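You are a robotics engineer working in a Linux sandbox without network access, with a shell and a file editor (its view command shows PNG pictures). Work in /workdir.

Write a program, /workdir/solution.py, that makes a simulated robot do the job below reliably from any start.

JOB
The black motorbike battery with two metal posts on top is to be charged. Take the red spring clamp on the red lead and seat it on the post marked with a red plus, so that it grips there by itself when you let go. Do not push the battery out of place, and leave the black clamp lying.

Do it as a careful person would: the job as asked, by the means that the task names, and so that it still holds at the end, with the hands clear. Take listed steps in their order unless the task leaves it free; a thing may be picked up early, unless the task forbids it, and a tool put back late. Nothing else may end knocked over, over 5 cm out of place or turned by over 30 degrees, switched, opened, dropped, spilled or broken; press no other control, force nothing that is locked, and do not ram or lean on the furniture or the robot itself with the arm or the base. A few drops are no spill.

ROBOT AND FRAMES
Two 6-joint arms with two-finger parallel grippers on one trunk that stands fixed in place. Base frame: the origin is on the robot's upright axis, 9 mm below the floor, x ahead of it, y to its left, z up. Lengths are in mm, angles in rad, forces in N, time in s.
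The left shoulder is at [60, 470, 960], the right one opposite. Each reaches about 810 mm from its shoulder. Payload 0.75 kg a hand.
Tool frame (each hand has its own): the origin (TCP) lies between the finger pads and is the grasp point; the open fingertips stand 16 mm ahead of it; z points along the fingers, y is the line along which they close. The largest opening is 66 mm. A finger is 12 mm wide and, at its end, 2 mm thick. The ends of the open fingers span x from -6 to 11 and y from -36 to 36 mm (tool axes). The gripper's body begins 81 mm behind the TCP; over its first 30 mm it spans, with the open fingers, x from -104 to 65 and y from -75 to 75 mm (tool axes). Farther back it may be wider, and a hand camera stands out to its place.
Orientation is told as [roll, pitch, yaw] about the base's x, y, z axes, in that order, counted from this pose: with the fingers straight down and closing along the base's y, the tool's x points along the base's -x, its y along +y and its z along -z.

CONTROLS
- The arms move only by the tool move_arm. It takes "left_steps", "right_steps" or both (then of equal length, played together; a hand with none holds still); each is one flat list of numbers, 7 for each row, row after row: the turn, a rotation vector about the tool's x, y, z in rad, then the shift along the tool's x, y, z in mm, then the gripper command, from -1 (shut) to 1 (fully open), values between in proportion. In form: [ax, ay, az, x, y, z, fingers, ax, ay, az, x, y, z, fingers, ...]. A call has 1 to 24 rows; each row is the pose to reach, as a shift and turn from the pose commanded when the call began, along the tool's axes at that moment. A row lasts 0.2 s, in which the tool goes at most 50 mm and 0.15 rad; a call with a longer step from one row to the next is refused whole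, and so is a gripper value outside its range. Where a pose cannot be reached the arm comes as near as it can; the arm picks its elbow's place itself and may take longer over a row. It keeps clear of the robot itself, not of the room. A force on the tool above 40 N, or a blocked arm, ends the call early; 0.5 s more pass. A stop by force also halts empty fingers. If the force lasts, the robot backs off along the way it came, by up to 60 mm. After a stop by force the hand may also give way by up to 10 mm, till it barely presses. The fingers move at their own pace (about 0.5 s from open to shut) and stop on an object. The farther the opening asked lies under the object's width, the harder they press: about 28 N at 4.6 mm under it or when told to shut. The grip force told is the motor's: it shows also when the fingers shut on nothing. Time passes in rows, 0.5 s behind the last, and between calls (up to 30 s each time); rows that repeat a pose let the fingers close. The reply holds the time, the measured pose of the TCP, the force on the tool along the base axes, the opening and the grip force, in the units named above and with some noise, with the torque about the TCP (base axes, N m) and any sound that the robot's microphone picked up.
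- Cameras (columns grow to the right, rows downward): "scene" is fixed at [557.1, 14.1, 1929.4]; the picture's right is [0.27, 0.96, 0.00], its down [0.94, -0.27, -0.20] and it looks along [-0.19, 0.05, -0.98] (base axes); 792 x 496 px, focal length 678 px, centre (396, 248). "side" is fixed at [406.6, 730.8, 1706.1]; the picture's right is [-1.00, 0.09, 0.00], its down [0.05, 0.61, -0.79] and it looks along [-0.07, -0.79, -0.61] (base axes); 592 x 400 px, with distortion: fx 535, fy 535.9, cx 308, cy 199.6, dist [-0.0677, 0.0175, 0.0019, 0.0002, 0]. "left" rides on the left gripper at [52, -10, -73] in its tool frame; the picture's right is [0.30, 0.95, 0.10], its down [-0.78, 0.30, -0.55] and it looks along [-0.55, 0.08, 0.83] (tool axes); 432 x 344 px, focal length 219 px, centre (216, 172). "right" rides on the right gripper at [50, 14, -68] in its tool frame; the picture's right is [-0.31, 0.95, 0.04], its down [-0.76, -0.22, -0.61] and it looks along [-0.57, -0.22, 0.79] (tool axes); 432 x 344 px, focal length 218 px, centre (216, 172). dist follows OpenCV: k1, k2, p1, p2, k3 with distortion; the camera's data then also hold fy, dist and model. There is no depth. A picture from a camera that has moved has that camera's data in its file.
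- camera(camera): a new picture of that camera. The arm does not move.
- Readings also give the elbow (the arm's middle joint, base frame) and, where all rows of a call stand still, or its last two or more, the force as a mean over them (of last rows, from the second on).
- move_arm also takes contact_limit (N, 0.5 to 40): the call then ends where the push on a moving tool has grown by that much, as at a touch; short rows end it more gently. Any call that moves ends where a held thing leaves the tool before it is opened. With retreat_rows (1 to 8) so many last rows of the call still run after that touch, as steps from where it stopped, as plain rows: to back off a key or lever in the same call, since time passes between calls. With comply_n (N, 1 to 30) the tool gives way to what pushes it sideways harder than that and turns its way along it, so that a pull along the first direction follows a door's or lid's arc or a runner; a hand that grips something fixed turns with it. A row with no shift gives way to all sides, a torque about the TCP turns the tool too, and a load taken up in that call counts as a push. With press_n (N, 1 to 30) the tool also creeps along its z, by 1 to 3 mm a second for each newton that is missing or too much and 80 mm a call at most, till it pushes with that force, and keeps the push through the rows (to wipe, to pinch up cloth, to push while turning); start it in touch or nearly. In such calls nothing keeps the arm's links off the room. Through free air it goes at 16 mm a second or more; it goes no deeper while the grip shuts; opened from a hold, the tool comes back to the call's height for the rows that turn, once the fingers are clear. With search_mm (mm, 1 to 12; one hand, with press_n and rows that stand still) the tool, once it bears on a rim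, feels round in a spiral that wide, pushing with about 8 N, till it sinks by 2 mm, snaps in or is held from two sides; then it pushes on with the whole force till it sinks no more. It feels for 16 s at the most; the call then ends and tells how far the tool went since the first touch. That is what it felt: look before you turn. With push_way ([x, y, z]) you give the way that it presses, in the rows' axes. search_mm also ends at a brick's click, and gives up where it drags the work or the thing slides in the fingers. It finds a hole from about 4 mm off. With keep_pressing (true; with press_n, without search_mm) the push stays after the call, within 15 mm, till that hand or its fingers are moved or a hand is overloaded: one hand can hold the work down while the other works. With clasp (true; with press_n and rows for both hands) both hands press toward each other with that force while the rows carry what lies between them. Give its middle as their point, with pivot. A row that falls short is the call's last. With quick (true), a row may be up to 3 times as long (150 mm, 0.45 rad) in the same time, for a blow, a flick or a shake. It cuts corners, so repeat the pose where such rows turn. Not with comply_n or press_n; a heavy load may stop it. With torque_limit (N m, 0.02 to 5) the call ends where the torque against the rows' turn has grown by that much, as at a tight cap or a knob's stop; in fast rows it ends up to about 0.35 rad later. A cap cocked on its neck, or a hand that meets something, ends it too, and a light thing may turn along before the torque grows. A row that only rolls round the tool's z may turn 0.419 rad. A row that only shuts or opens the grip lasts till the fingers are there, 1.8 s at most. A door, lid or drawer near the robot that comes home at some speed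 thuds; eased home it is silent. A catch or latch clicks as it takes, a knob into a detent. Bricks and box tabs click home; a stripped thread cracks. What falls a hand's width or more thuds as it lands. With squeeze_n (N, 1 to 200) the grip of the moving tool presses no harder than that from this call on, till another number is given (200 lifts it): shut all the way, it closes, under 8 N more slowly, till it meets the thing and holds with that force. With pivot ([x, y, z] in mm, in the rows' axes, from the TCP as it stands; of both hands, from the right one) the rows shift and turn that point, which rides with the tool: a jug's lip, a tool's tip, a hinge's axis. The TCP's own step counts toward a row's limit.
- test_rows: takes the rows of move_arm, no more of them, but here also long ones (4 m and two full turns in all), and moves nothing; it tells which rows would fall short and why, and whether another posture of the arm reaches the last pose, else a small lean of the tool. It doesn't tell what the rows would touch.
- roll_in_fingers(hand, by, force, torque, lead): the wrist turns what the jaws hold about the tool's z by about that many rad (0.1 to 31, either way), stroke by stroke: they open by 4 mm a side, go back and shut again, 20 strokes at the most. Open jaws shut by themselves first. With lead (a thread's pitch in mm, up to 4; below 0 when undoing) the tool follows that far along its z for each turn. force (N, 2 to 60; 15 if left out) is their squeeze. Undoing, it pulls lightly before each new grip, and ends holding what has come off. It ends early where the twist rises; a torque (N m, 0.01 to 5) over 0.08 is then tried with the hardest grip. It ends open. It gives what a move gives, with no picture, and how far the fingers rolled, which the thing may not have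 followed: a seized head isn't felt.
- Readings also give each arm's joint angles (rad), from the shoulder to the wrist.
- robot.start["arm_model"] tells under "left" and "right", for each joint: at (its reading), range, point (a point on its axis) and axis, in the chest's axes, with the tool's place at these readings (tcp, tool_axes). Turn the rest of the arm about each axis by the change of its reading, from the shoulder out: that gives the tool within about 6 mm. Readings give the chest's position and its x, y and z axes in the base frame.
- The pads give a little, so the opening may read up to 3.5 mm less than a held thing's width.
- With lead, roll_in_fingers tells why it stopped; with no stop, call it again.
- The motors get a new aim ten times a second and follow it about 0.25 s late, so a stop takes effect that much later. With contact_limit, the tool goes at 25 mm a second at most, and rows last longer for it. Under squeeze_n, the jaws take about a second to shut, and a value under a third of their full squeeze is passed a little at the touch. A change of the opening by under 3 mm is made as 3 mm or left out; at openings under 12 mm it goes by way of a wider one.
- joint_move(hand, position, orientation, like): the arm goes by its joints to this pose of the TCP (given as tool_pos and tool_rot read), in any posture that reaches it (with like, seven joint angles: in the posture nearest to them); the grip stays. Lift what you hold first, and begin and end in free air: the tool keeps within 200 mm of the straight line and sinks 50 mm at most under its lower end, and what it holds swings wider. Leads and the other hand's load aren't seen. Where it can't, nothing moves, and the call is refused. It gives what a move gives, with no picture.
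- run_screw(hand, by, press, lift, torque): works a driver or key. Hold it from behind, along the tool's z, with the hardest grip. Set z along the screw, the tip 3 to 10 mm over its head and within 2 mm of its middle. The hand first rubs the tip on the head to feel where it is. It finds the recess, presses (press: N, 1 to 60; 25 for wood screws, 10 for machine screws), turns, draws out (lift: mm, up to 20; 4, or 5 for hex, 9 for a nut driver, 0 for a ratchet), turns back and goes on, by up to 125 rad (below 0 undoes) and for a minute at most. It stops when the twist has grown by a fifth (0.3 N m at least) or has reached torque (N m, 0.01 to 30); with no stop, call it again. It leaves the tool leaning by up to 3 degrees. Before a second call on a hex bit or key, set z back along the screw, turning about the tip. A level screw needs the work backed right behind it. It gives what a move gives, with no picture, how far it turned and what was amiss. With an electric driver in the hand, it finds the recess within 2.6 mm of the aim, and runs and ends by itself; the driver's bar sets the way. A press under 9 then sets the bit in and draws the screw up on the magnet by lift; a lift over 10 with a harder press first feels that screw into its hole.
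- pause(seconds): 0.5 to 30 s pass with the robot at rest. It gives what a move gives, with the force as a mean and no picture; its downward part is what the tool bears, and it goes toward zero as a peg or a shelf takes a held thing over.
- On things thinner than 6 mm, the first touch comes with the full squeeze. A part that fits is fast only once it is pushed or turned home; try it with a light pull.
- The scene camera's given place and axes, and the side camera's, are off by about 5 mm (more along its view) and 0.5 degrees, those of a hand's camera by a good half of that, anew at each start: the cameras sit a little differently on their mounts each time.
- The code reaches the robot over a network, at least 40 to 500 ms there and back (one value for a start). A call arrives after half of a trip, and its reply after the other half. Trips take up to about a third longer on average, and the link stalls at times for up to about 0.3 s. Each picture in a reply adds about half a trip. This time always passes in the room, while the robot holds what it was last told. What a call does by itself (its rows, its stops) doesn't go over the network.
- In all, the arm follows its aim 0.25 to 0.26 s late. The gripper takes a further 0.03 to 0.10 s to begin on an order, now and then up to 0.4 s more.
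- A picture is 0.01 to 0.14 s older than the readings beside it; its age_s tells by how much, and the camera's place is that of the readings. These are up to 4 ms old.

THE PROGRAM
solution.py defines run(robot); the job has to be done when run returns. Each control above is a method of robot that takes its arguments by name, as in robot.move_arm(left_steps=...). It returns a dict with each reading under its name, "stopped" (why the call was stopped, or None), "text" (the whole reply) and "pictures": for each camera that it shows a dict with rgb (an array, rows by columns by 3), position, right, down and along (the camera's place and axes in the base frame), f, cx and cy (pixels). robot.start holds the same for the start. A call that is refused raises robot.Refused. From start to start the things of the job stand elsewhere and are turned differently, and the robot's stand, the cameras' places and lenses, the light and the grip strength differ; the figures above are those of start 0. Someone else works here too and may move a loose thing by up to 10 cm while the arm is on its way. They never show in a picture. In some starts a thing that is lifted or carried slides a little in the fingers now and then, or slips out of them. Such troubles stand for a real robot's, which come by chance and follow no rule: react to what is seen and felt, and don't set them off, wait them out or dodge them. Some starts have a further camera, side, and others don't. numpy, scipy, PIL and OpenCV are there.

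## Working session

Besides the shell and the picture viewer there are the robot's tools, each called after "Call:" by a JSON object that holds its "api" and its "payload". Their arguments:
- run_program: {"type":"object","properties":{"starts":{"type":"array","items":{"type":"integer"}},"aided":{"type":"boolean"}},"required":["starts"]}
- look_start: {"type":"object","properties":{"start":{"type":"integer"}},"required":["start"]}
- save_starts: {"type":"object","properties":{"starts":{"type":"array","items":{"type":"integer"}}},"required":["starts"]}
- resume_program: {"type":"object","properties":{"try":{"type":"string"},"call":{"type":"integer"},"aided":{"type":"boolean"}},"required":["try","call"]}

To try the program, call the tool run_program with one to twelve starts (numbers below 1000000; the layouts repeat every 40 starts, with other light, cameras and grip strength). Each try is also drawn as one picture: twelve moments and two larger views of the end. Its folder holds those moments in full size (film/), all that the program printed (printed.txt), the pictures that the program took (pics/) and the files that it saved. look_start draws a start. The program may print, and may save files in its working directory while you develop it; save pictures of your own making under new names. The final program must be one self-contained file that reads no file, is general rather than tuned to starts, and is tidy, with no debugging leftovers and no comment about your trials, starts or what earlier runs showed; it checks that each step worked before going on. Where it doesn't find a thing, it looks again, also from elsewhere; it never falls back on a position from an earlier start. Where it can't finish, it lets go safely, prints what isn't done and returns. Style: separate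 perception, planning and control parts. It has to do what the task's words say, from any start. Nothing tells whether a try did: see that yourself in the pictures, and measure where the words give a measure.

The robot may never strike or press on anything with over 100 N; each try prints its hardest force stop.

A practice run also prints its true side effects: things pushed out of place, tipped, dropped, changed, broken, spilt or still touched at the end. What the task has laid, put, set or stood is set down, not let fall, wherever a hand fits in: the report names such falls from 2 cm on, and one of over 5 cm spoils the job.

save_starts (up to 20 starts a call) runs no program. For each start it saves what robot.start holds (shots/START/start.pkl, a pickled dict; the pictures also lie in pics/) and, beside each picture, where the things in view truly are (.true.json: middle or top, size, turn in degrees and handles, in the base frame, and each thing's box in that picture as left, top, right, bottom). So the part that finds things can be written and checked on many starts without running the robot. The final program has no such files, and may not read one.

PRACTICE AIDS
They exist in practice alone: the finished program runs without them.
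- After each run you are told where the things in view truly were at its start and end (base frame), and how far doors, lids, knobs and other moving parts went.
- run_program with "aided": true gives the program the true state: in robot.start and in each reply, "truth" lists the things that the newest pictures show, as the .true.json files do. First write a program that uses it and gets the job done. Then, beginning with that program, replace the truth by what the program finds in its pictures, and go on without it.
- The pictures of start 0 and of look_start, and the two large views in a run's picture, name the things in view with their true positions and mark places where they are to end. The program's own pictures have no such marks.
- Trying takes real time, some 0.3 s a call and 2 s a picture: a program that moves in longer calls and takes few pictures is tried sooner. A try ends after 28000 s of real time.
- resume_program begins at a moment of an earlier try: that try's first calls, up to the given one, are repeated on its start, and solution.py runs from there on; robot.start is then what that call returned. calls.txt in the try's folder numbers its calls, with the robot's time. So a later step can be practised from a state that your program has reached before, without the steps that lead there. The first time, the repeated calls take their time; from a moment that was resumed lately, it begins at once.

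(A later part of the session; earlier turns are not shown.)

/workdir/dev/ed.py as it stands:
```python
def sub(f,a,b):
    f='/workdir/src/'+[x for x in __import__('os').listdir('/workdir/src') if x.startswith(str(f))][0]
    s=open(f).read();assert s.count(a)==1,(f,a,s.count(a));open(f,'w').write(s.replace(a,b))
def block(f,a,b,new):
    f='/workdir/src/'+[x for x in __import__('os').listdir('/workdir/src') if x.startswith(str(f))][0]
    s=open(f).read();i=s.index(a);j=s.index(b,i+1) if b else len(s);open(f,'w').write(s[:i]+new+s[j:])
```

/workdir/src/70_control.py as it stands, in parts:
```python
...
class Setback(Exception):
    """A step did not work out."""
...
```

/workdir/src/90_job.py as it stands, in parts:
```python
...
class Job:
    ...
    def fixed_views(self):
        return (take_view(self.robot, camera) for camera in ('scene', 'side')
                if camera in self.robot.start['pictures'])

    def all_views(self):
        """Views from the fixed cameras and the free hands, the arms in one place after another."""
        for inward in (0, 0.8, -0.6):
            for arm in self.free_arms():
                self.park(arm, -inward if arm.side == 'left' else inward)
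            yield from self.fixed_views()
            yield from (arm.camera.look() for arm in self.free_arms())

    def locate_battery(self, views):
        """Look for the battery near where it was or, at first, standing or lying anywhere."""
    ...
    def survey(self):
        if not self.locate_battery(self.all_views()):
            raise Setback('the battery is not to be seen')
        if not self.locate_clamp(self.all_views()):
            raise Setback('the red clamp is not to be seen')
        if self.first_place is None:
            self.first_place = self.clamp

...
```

```bash
cd /workdir; cat src/10_geometry.py src/20_shapes.py; sed -n 60,230p src/30_fit.py
```

```text
"""Seat the red charging clamp on the plus post of the motorbike battery.

A hand takes the lying clamp by its copper jaw, from the other hand where it cannot reach it so,
stands it over the post, lines the two up in its own camera and pushes until the clamp snaps on.
If the battery lies on its side, the free hand holds it down meanwhile.
Lengths are in mm, angles in rad, forces in N; a pose is a 4 x 4 matrix.
"""
import itertools
from contextlib import contextmanager, suppress
from dataclasses import dataclass
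from functools import lru_cache

import cv2
import numpy as np
from scipy.spatial import ConvexHull
from scipy.spatial.transform import Rotation

# ==================================================================================================
# Geometry
# ==================================================================================================

X, Y, Z = np.eye(3)
FINGERS_DOWN = np.diag([-1.0, 1.0, -1.0])
HALF_TURN = np.diag([-1.0, -1.0, 1.0, 1.0])


def norm(vectors):
    return np.sqrt(np.einsum('...i,...i', vectors, vectors))


def unit(vectors):
    return vectors / np.maximum(norm(vectors), 1e-9)[..., None]


def sideways(vector, direction):
    return vector - (vector @ direction) * direction


def turn(vector):
    return Rotation.from_rotvec(vector).as_matrix()


def turn_vector(matrix):
    return Rotation.from_matrix(matrix[:3, :3]).as_rotvec()


def angle_between(a, b):
    return np.arccos(np.clip(unit(a) @ unit(b), -1, 1))


def heading(vector):
    return np.arctan2(vector[1], vector[0])


def pose(axes=np.eye(3), place=(0, 0, 0)):
    matrix = np.eye(4)
    matrix[:3, :3], matrix[:3, 3] = axes, place
    return matrix


def inverse(matrix):
    return pose(matrix[:3, :3].T, -matrix[:3, :3].T @ matrix[:3, 3])


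def moved(matrix, points):
    return np.asarray(points, float) @ matrix[:3, :3].T + matrix[:3, 3]


def shifted(matrix, by):
    return pose(matrix[:3, :3], matrix[:3, 3] + by)


def apart(one, other):
    """The distance and the angle between two poses."""
    step = inverse(one) @ other
    return np.array([norm(step[:3, 3]), norm(turn_vector(step))])


def levelled(matrix, resting=np.eye(3)):
    """The pose at the same place and heading that rests as given on a level surface."""
    return pose(turn(Z * heading(matrix[:3, :3] @ resting[0])) @ resting, matrix[:3, 3])


def grid(*values):
    return np.array(list(itertools.product(*values)), float)


def box(size, middle=(0, 0, 0), axes=np.eye(3)):
    return moved(pose(axes, middle), grid(*[(-s / 2, s / 2) for s in size]))


class Solid:
    """A convex part: the hull of some corners, grown by a rounding radius."""

    def __init__(self, corners, finish=None, rounding=0.0):
        self.corners, self.finish, self.rounding = corners, finish, rounding
        hull = ConvexHull(corners)
        self.planes = hull.equations
        edges = [(face, other, *np.delete(hull.simplices[face], k))
                 for (face, k), other in np.ndenumerate(hull.neighbors)
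                 if other > face and self.planes[face, :3] @ self.planes[other, :3] < 0.999]
        self.edge_faces, self.edge_ends = np.hsplit(np.array(edges), 2)

    def placed(self, where):
        return Solid(moved(where, self.corners), self.finish, self.rounding)

    def heights(self, points):
        return points @ self.planes[:, :3].T + self.planes[:, 3]

    def distance(self, points):
        """A lower bound on each point's distance from the part, negative inside it."""
        return self.heights(points).max(axis=-1) - self.rounding

    def visible_edges(self, eye):
        """The silhouette and, on a faceted part, the long creases that face the eye."""
        facing = (self.heights(eye) > 0)[self.edge_faces].sum(axis=1)
        edges = self.corners[self.edge_ends]
        creases = self.finish.faceted & (facing == 2) & (norm(edges[:, 1] - edges[:, 0]) > 10)
        return edges[(facing == 1) | creases]

    def hides(self, eye, points):
        """Whether the part lies on the line of sight to each point."""
        near = self.heights(eye) - self.rounding
        rise = self.heights(points) - self.rounding - near
        crossing = -near / np.where(rise == 0, 1e-9, rise)
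        enters = np.where(rise < 0, crossing, 0).max(axis=-1)
        leaves = np.where(rise >= 0, crossing, 1).min(axis=-1)
        return enters < np.minimum(leaves, 1 - 1e-4)


# ==================================================================================================
# Shapes
# ==================================================================================================

# Clamp frame: origin on the jaw's end face, z towards the handles, y across them, x up as it lies.
JAW_THICKNESS, JAW_WIDTH, JAW_LENGTH = 18.0, 22.0, 24.0
HANDLE_ENDS = np.array([0.0, 0.0, 84.0])
LYING = turn(Y * (np.pi / 2 + 0.07)) @ turn(Z * np.pi)

# Battery frame: origin in the middle of the lid, x towards the plus post, z along the posts.
BATTERY_HEIGHT = 121.0
POST_TOP = np.array([53.8, 0.0, 15.0])
UPRIGHT, ON_BACK, ON_FRONT = np.eye(3), turn(-X * np.pi / 2), turn(X * np.pi / 2)

# Tool frame: origin between the pads, z along the fingers, y as they close, x to the camera's side.
FINGERTIP = np.array([3.3, 0.0, 16.2])
PAD = np.array([3.0, 0.0, 7.0])
FULL_OPENING = 66.0


@dataclass(eq=False)
class Finish:
    """How a part looks: how much its outline counts, the usual change of red, green and blue on
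    stepping out of it, how much any other change counts, and its colour if that is telling."""
    weight: float
    step_out: tuple = (0, 0, 0)
    any_change: float = 0.0
    colour: str = None
    faceted: bool = False


COPPER = Finish(1.0, any_change=0.6)
FACE = Finish(1.0, any_change=0.6)
HANDLE = Finish(1.0, (-1, 0.7, 0.3), colour='red')
CASE = Finish(0.7, (0.4, 0.4, 0.2), any_change=0.25)
POST = Finish(1.5, any_change=0.6, faceted=True)
PLUS = Finish(2.0, (-1, 0.2, 0.1), colour='red')
MINUS = Finish(2.0, (0.3, 0, -1), colour='blue')
BRAND = Finish(1.5, any_change=0.6, colour='red')
RATING = Finish(1.5, (-0.2, -0.5, -0.3), colour='white')
FINGER = Finish(1.0, (0.6, 0.4, 0.2))


def bevelled_box(size, middle, finish, bevel, axes=np.eye(3)):
    sizes = np.subtract(size, 2 * bevel * (1 - np.eye(3)))
    return Solid(np.vstack([box(each, middle, axes) for each in sizes]), finish)


def clamp_shape():
    jaw = bevelled_box((JAW_THICKNESS, JAW_WIDTH, JAW_LENGTH), Z * JAW_LENGTH / 2, COPPER, 2.0)
    face = Solid(box((0.02, JAW_WIDTH - 4, JAW_LENGTH - 4),
                     (JAW_THICKNESS / 2 + 0.05, 0, JAW_LENGTH / 2)), FACE)
    handles = [bevelled_box((8.0, 16.0, 61.8), (0, 11.0 * side, 54.4), HANDLE, 2.0,
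                            turn(-0.16 * side * X)) for side in (1, -1)]
    return [jaw, face, *handles]


def battery_shape():
    """The lid, the case and the two posts."""
    profile = np.array([(7, 0, 0), (7, 0, POST_TOP[2] - 0.9), (6.1, 0, POST_TOP[2])])
    post = np.vstack([profile @ turn(Z * angle) for angle in np.arange(0.5, 8) * np.pi / 4])
    return [bevelled_box((151.4, 89, 17.5), (0, 0, -8.75), CASE, 1.5),
            bevelled_box((147.8, 85.5, 106), (0, 0, 53 - BATTERY_HEIGHT), CASE, 1.2),
            *[Solid(post + side * POST_TOP[0] * X, POST) for side in (1, -1)]]


def marks_shape():
    return [Solid(box((18.5, 18.5, 0.1), (side * POST_TOP[0] / 2, 0, 0.6)), mark)
            for side, mark in ((1, PLUS), (-1, MINUS))]


def label_shape():
    return [Solid(box((113.5, 0.1, 31), (0, -43, -52.5)), BRAND),
            Solid(box((113.5, 0.1, 35.5), (0, -43, -86)), RATING)]


def finger_shape(opening, rounding=0.0):
    """The two wedge-shaped fingers."""
    tip = grid((-1.8, 8.4), (0, 0.4), [FINGERTIP[2]])
    root = tip + 75 * grid((-0.302, 0.229), (0.07, 0.36), [-1])
    corners = np.vstack([tip, root]) + Y * opening / 2
    return [Solid(corners * (1, side, 1), FINGER, rounding) for side in (1, -1)]


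def tilt_of(held):
    """How far the fingers point towards the jaw of a clamp at this pose in the tool frame."""
    return np.arctan2(-held[2, 2], -held[0, 2])


def pivoted(held, angle):
    """The held clamp's pose once it has pivoted between the pads to that much more tilt."""
    return pose(turn(-angle * Y), PAD) @ shifted(held, -PAD)


def placed(shape, where):
    return [part.placed(where) for part in shape]


def corners_of(shape, where):
    return moved(where, np.vstack([part.corners for part in shape]))


def stands(battery):
    return battery[2, 2] > 0.5


def bench_level(battery):
    return corners_of(BATTERY, battery)[:, 2].min()


def top_middle(battery):
    middle = moved(battery, -Z * BATTERY_HEIGHT / 2)
    return middle + Z * (middle[2] - bench_level(battery))


def bench_under(battery):
    return Solid(box((4000, 4000, 1000), Z * (bench_level(battery) - 500)))


def far_corner(battery):
    """The corner of the battery's foot that is farthest from the robot, towards the charger."""
    corners = corners_of(BATTERY, battery)
    return corners[np.argmax(corners @ (X - Z))]


CLAMP, BATTERY = clamp_shape(), battery_shape() + marks_shape()
LABEL_SIDE = battery_shape() + label_shape()



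@dataclass
class Estimate:
    """A pose, its covariance (shift, then turn, in the thing's axes) and how well a picture
    bore it out, from 0 to 1."""
    pose: np.ndarray
    covariance: np.ndarray
    quality: float = 0.0

    def placed(self, where):
        return Estimate(where @ self.pose, self.covariance, self.quality)

    def loosened(self, shift, angle, frame):
        """The estimate after an unknown small shift and turn of a frame that carries it."""
        local = inverse(self.pose) @ frame
        axes, lever = local[:3, :3], np.cross(np.eye(3), local[:3, 3])
        carry = np.block([[axes, lever @ axes], [0 * axes, axes]])
        return Estimate(self.pose, self.covariance + carry @ spread(shift, angle) @ carry.T)

    def regions(self):
        """Narrower estimates that together cover the likely places."""
        steps = np.linalg.cholesky(self.covariance).T[:3]
        return [Estimate(nudged(self.pose, step), self.covariance / 5)
                for step in (np.zeros(6), *steps, *-steps)]


def spread(shift, angle):
    return np.diag(np.concatenate([np.ones(3) * shift, np.ones(3) * angle]) ** 2)


def nudged(where, step):
    return where @ pose(turn(step[3:]), step[:3])


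class Outline:
    """Points along the edges that a view should show of a shape at a given pose."""

    def __init__(self, view, shape, where):
        pieces = [self.trace(view, part, shape, where) for part in shape]
        points, normals = (np.concatenate(column) for column in zip(*pieces))
        parts = np.repeat(shape, [len(piece[0]) for piece in pieces])
        places = moved(where, points)
        keep = view.shows(places)
        points, self.normals, parts = points[keep], normals[keep], parts[keep]
        self.pixels, self.tangents = view.project(places[keep]), self.normals[:, ::-1] * [1, -1]
        self.pixels_per_mm = view.focal[0] / view.depth(places[keep])
        self.finishes = np.array([part.finish for part in parts])
        self.weights = np.array([finish.weight for finish in self.finishes])
        self.step_out = np.array([finish.step_out for finish in self.finishes], np.float32)
        self.any_change = np.array([finish.any_change for finish in self.finishes], np.float32)
        self.motion = np.stack([view.project(moved(nudged(where, step), points)) - self.pixels
                                for step in np.eye(6) * 1e-4], axis=-1) / 1e-4

    @staticmethod
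    def trace(view, part, shape, where, spacing=3.0):
        """A part's edge points that stand out from the other parts, and their normals in view."""
        eye = moved(inverse(where), view.pose[:3, 3])
        edges = part.visible_edges(eye)
        sights = unit(edges - eye)
        counts = (norm(sights[:, 1] - sights[:, 0]) * view.focal[0] / spacing + 0.3).astype(int)
        first, last = edges.repeat(counts, axis=0).swapaxes(0, 1)
        share = np.concatenate([np.zeros(0), *[(np.arange(n) + 0.8) / (n + 0.6) for n in counts]])
        share /= share + (1 - share) * norm(last - eye) / norm(first - eye)
        along = last - first
        points = first + along * share[:, None]
        inward = unit(part.corners.mean(axis=0) - points)
        here, ahead, inside = (view.project(moved(where, points + 0.01 * step))
                               for step in (0, unit(along), inward))
        normals = unit((ahead - here)[:, ::-1] * [1, -1])
        normals *= np.where(np.sum(normals * (inside - here), axis=1) > 0, -1, 1)[:, None]
        lost = np.zeros(len(points), bool)
        for other in shape:
            if other is not part:
                beyond = 10 if other.finish is part.finish else 1
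                lost |= other.hides(eye, eye + beyond * (points - eye))
        return points[~lost], normals[~lost]

    def contrast(self, change):
        """How strongly colour changes across the outline (..., point, rgb) look like its edge."""
        return np.maximum(np.einsum('...i,...i', change, self.step_out),
                          norm(change) * self.any_change)

    def measure(self, view, reach):
        """For each point, how far out the picture's edge lies (px), and whether there is one."""
        offsets = np.arange(-np.ceil(reach) - 1, np.ceil(reach) + 1.1, 0.5)
        across = self.pixels + offsets[:, None, None] * self.normals
        profile = sum(sample(view.rgb, across + k * self.tangents) for k in (-1, 0, 1)) / 3
        contrast, offsets = self.contrast(profile[2:] - profile[:-2]), offsets[2:-2]
        before, middle, after = contrast[:-2], contrast[1:-1], contrast[2:]
        merit = np.sqrt(middle) * np.exp(-0.7 * (offsets[:, None] / reach) ** 2)
        merit *= (middle >= before) & (middle > after) & (middle > 4)
        best = merit.argmax(axis=0), np.arange(len(self.pixels))
        bend = np.maximum(2 * middle[best] - before[best] - after[best], 1e-6)
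        fraction = np.clip((after[best] - before[best]) / (2 * bend), -0.5, 0.5)
        return offsets[best[0]] + 0.5 * fraction, merit[best] > 0

    def quality(self, view, agrees):
        """From 0 to 1: how far the finishes in view have their edges and their colours."""
        step = self.normals * np.clip(1.5 * self.pixels_per_mm, 1, 2)[:, None]
        edges, colours = [], []
        for finish in set(self.finishes):
            own = self.finishes == finish
            if own.sum() >= 6:
                edges.append(agrees[own].mean())
                if finish.colour:
                    tint = view.tint(finish.colour)
                    inside, outside = sample(tint, self.pixels + [-step, 2 * step])
                    colours.append(np.mean(((inside > 0.1) & (outside < 0.6 * inside))[own]))
        if not edges:
            return 0.0
        return (np.mean(edges) + min(colours or edges)) / 2


def search_pose(view, shape, guess, count=200):
    """The pose within a guess's spread whose outline lies best on the picture's edges, found by
    differential evolution on an ever sharper picture. Change along an edge counts as clutter."""
    random = np.random.default_rng(0)
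    root = np.linalg.cholesky(guess.covariance)
    steps, leader = 1.3 * random.standard_normal((10 * count, 6)), np.zeros(6)
    for blur in (3, 2.2, 1.6, 1.2, 0.9):
        outline = Outline(view, shape, nudged(guess.pose, root @ leader))
        if len(outline.pixels) < 10:
            break
        soft = cv2.GaussianBlur(view.rgb, (0, 0), blur)

        def score(steps):
            pixels = outline.pixels + np.tensordot(steps - leader, outline.motion @ root, (1, 2))
            across, along = (sample(soft, pixels + blur * way) - sample(soft, pixels - blur * way)
                             for way in (outline.normals, outline.tangents))
            contrast = outline.contrast(across)
            merit = contrast / (contrast + 15 + 4 * norm(along)) @ outline.weights
            return merit - (0.3 + 0.005 * outline.weights.sum()) * norm(steps) ** 2

        scores = score(steps)
        order = np.argsort(-scores)[:count]
        steps, scores = steps[order], scores[order]
        for _ in range(10):
            one, other = steps[random.integers(count, size=(2, count))]
            good = steps[random.choice(np.argsort(-scores)[:count // 6], count)]
            young = steps + random.uniform(0.4, 0.9, (count, 1)) * (good - steps + one - other)
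            young_scores = score(young)
            better = young_scores > scores
            steps[better], scores[better] = young[better], young_scores[better]
        leader = steps[scores.argmax()].copy()
    return nudged(guess.pose, root @ leader)


def fit_pose(view, shape, guess, region=None):
    """Refine a guess by laying the shape's outline on the picture's edges. The search covers the
    guess's whole spread, or else the given region of it."""
    where = search_pose(view, shape, region or guess)
    prior = np.linalg.inv(guess.covariance)
    for reach in (3, 3, 2.5, 2, 2, 1.5, 1.5):
        outline = Outline(view, shape, where)
        if len(outline.pixels) < 10:
            return Estimate(guess.pose, guess.covariance)
        offsets, found = outline.measure(view, reach)
        slopes = np.einsum('pi,pij->pj', outline.normals, outline.motion)
        change = inverse(guess.pose) @ where
        pull = prior @ np.concatenate([change[:3, 3], turn_vector(change)])
        step = np.zeros(6)
        for _ in range(4):
            misfit = (offsets - slopes @ step) / (0.3 * reach)
            weights = found * outline.weights / (1 + misfit ** 2)
            information = prior + (slopes.T * weights) @ slopes
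            step = np.linalg.solve(information, slopes.T @ (weights * offsets) - pull)
        where = nudged(where, step)
    agrees = found & (np.abs(offsets - slopes @ step) < 1.0)
    return Estimate(where, np.linalg.inv(information), outline.quality(view, agrees))
```

```bash
cd /workdir; for s in 437 430; do echo == $s; grep -v "^ *fit\| cam " runs/058_start$s/printed.txt | awk '{print $1,$2,$3,$4,$(NF-1),$NF}' | awk '{k=$2" "$3; if(k!=p){print} p=k}' | tr '\n' ';' | cut -c1-3800; echo; done
```

```text
== 437
1 l park>travel 5.4 gap 66.0;2 r park>travel 10.5 gap 66.0;5 l approach>travel 21.6 gap 66.0;8 l pick_up>take_hold>set_opening 25.6 gap 60.0;9 l take_hold>settle 29.0 gap 60.0;15 l pick_up>take_hold>set_opening 38.3 gap 38.6;16 l pick_up>lift 39.9 gap 38.5;20 l draw_slack>travel 51.7 gap 38.5;22 l attempt>draw_slack 60.6 gap 38.5;24 l draw_slack>travel 69.5 gap 38.5;28 l hand_over>travel 82.9 gap 38.5;31 r approach>travel 93.0 gap 66.0;34 r hand_over>take_hold>set_opening 97.4 gap 42.0;35 r take_hold>settle 101.0 gap 42.0;43 r hand_over>take_hold>set_opening 116.1 gap 20.9;44 l hand_over>let_go>set_opening 118.8 gap 66.0;45 l hand_over>let_go 121.3 gap 66.0;46 l park>travel 127.8 gap 66.0;49 r find_post>travel 134.7 gap 20.9;Setback: forced.   Setback: forced.;52 r put_down>travel 142.9 gap 20.9;54 r put_down>touch_down 148.0 gap 20.9;55 r touch_down>settle 151.4 gap 20.9;57 r touch_down>press 156.3 gap 20.9;69 r put_down>let_go>set_opening 178.0 gap 41.2;70 r put_down>let_go 181.1 gap 41.9;71 r park>travel 187.5 gap 41.9;75 r approach>travel 200.6 gap 41.9;79 r pick_up>take_hold>set_opening 206.7 gap 41.9;80 r take_hold>settle 210.5 gap 41.9;86 r pick_up>take_hold>set_opening 219.8 gap 24.1;87 r pick_up>lift 221.3 gap 21.7;92 r find_post>travel 233.2 gap 21.7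;95 r line_up>settle 239.7 gap 21.7;103 r land>settle 260.0 gap 21.6;104 r land>press 262.7 gap 21.4;105 r land>settle 266.7 gap 21.4;106 r land>press 269.2 gap 21.1;107 r push_on>press 271.6 21.1 snap;109 r release>let_go>set_opening 277.5 gap 65.6;110 r release>let_go 280.3 gap 65.6;112 r park>travel 287.9 gap 65.6;The red clamp grips plus post.;cpu 43.030015129   cpu 43.030015129;

== 430
1 r park>travel 4.0 gap 66.0;4 r approach>travel 14.2 gap 66.0;8 r pick_up>take_hold>set_opening 19.0 gap 41.9;9 r take_hold>settle 22.4 gap 41.9;19 r pick_up>take_hold>set_opening 38.0 gap 23.6;20 r pick_up>lift 39.4 gap 21.4;25 r hand_over>travel 49.6 gap 21.4;28 l approach>travel 59.9 gap 66.0;31 l hand_over>take_hold>set_opening 66.1 gap 60.1;32 l take_hold>settle 69.7 gap 60.1;49 l hand_over>take_hold>set_opening 108.5 gap 38.4;50 r hand_over>let_go>set_opening 110.5 gap 65.7;51 r hand_over>let_go 112.6 gap 65.7;52 r park>travel 119.0 gap 65.7;55 l hand_over>travel 126.1 gap 38.4;57 r approach>travel 132.6 gap 65.7;60 r hand_over>take_hold>set_opening 136.4 gap 41.9;61 r take_hold>settle 140.0 gap 41.9;73 r hand_over>take_hold>set_opening 165.1 gap 21.1;74 l hand_over>let_go>set_opening 166.7 gap 66.0;75 l hand_over>let_go 168.9 gap 66.0;76 l park>travel 175.1 gap 66.0;79 r find_post>travel 181.4 gap 21.1;Setback: forced.   Setback: forced.;82 r put_down>travel 189.3 gap 21.1;84 r put_down>touch_down 195.2 gap 21.1;85 r touch_down>settle 198.8 gap 21.1;87 r touch_down>press 203.4 gap 21.1;98 r put_down>let_go>set_opening 221.5 gap 41.2;99 r put_down>let_go 224.5 gap 41.9;100 r park>travel 230.6 gap 41.9;103 r approach>travel 238.9 gap 41.9;106 r pick_up>take_hold>set_opening 241.8 gap 41.9;107 r take_hold>settle 245.2 gap 41.9;113 r pick_up>take_hold>set_opening 253.2 gap 21.1;114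 r pick_up>lift 254.6 gap 21.1;119 r find_post>travel 264.1 gap 21.1;121 r line_up>settle 267.7 gap 21.1;129 r land>settle 281.6 gap 21.1;130 r land>press 284.0 gap 21.1;131 r land>settle 287.6 gap 21.1;132 r land>press 290.2 gap 21.1;133 r push_on>press 292.3 21.1 snap;135 r release>let_go>set_opening 298.1 gap 65.7;136 r release>let_go 300.7 gap 65.7;138 r park>travel 307.4 gap 65.7;The red clamp grips plus post.;cpu 35.909534208   cpu 35.909534208;
awk: cmd. line:1: (FILENAME=- FNR=81) fatal: attempt to access field -1
awk: cmd. line:1: (FILENAME=- FNR=98) fatal: attempt to access field -1
```

```bash
cd /workdir; for s in 437 430; do grep -A3 "put_down>let_go " runs/058_start$s/printed.txt | grep " cam " | cut -c1-150; done
cat > /tmp/e.py <<'E'
exec(open('dev/ed.py').read())
sub(90,'''        if not self.locate_battery(self.all_views()):
            raise Setback('the battery is not to be seen')
''','''        """Find both things. A clamp lying on the battery may hide what was seen of it before."""
        self.locate_battery(self.all_views() if self.battery is None else self.fixed_views())
        if self.battery is None:
            raise Setback('the battery is not to be seen')
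''')
E
python3 /tmp/e.py; cat build.sh; ./build.sh tail unfit
```

```text
73 cam scene ([496.0, -60.0, 949.0], -32.0, 0)
101 cam scene ([626.0, -197.0, 1005.0], 165.0, 94) ([626.0, -196.0, 946.0], 162.0, 0)
#!/bin/sh
cd /workdir
cat src/[0-9]*.py > solution.py
for f in "$@"; do cat dev/$f.py >> solution.py; done
python -m py_compile solution.py
```

Call:
{"api": "run_program", "payload": {"starts": [418], "aided": true}}

```text
start 418: the program ran to its end; ended at 293 s after 118 calls; force stops 0; side effects: none; picture: runs/059_start418/film.png
truly, at the start (base frame, mm): charging clamp middle [498.0, 112.0, 897.0], turned -90.0 degrees; motorbike battery middle [521.0, -50.0, 958.0], turned -66.0 degrees; charging clamp middle [499.0, 232.0, 897.0], turned -90.0 degrees; battery pack middle [535.0, -290.0, 916.0], turned -83.0 degrees
truly, at the end (base frame, mm): charging clamp middle [542.0, -100.0, 1069.0], turned 155.0 degrees; motorbike battery middle [520.0, -51.0, 958.0], turned -66.0 degrees; clean spark plug middle [522.0, -525.0, 899.0], turned -7.0 degrees; battery pack middle [535.0, -290.0, 916.0], turned -83.0 degrees; charging clamp middle [499.0, 232.0, 897.0], turned -90.0 degrees; sooty spark plug middle [626.0, -590.0, 899.0], turned 20.0 degrees
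truly, parts that move: battery charger switch turns from 0 (shut) to 90 (open) degrees: 0 at the start, 0 to 0 on the way, 0 at the end; charger mode dial turns from 0 (shut) to 90 (open) degrees: 0 at the start, 0 to 0 on the way, 0 at the end; electrics bench first drawer slides from 0 (shut) to 440 (open) mm: 0 at the start, 0 to 0 on the way, 0 at the end; electrics bench second drawer slides from 0 (shut) to 440 (open) mm: 87.4 at the start, 87.4 to 87.4 on the way, 87.4 at the end; tool pack charger switch turns from 0 (shut) to 90 (open) degrees: 0 at the start, 0 to 0 on the way, 0 at the end
```

View /workdir/runs/059_start418/film.png

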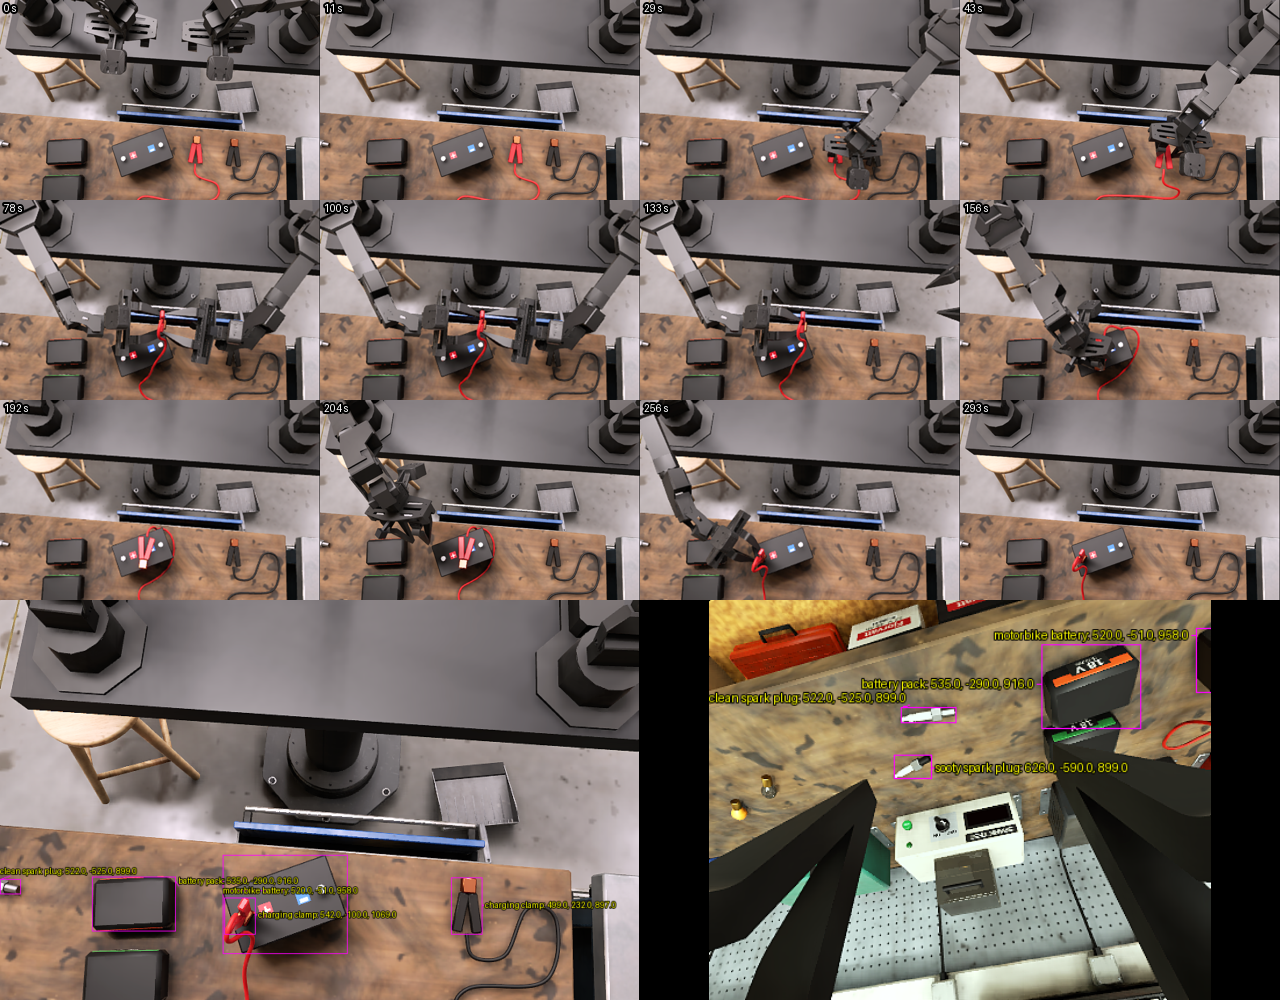

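```bash
cd /workdir; ./build.sh tail; mkdir -p keep/src_059; cp src/* keep/src_059/
```

```text
(no output)
```

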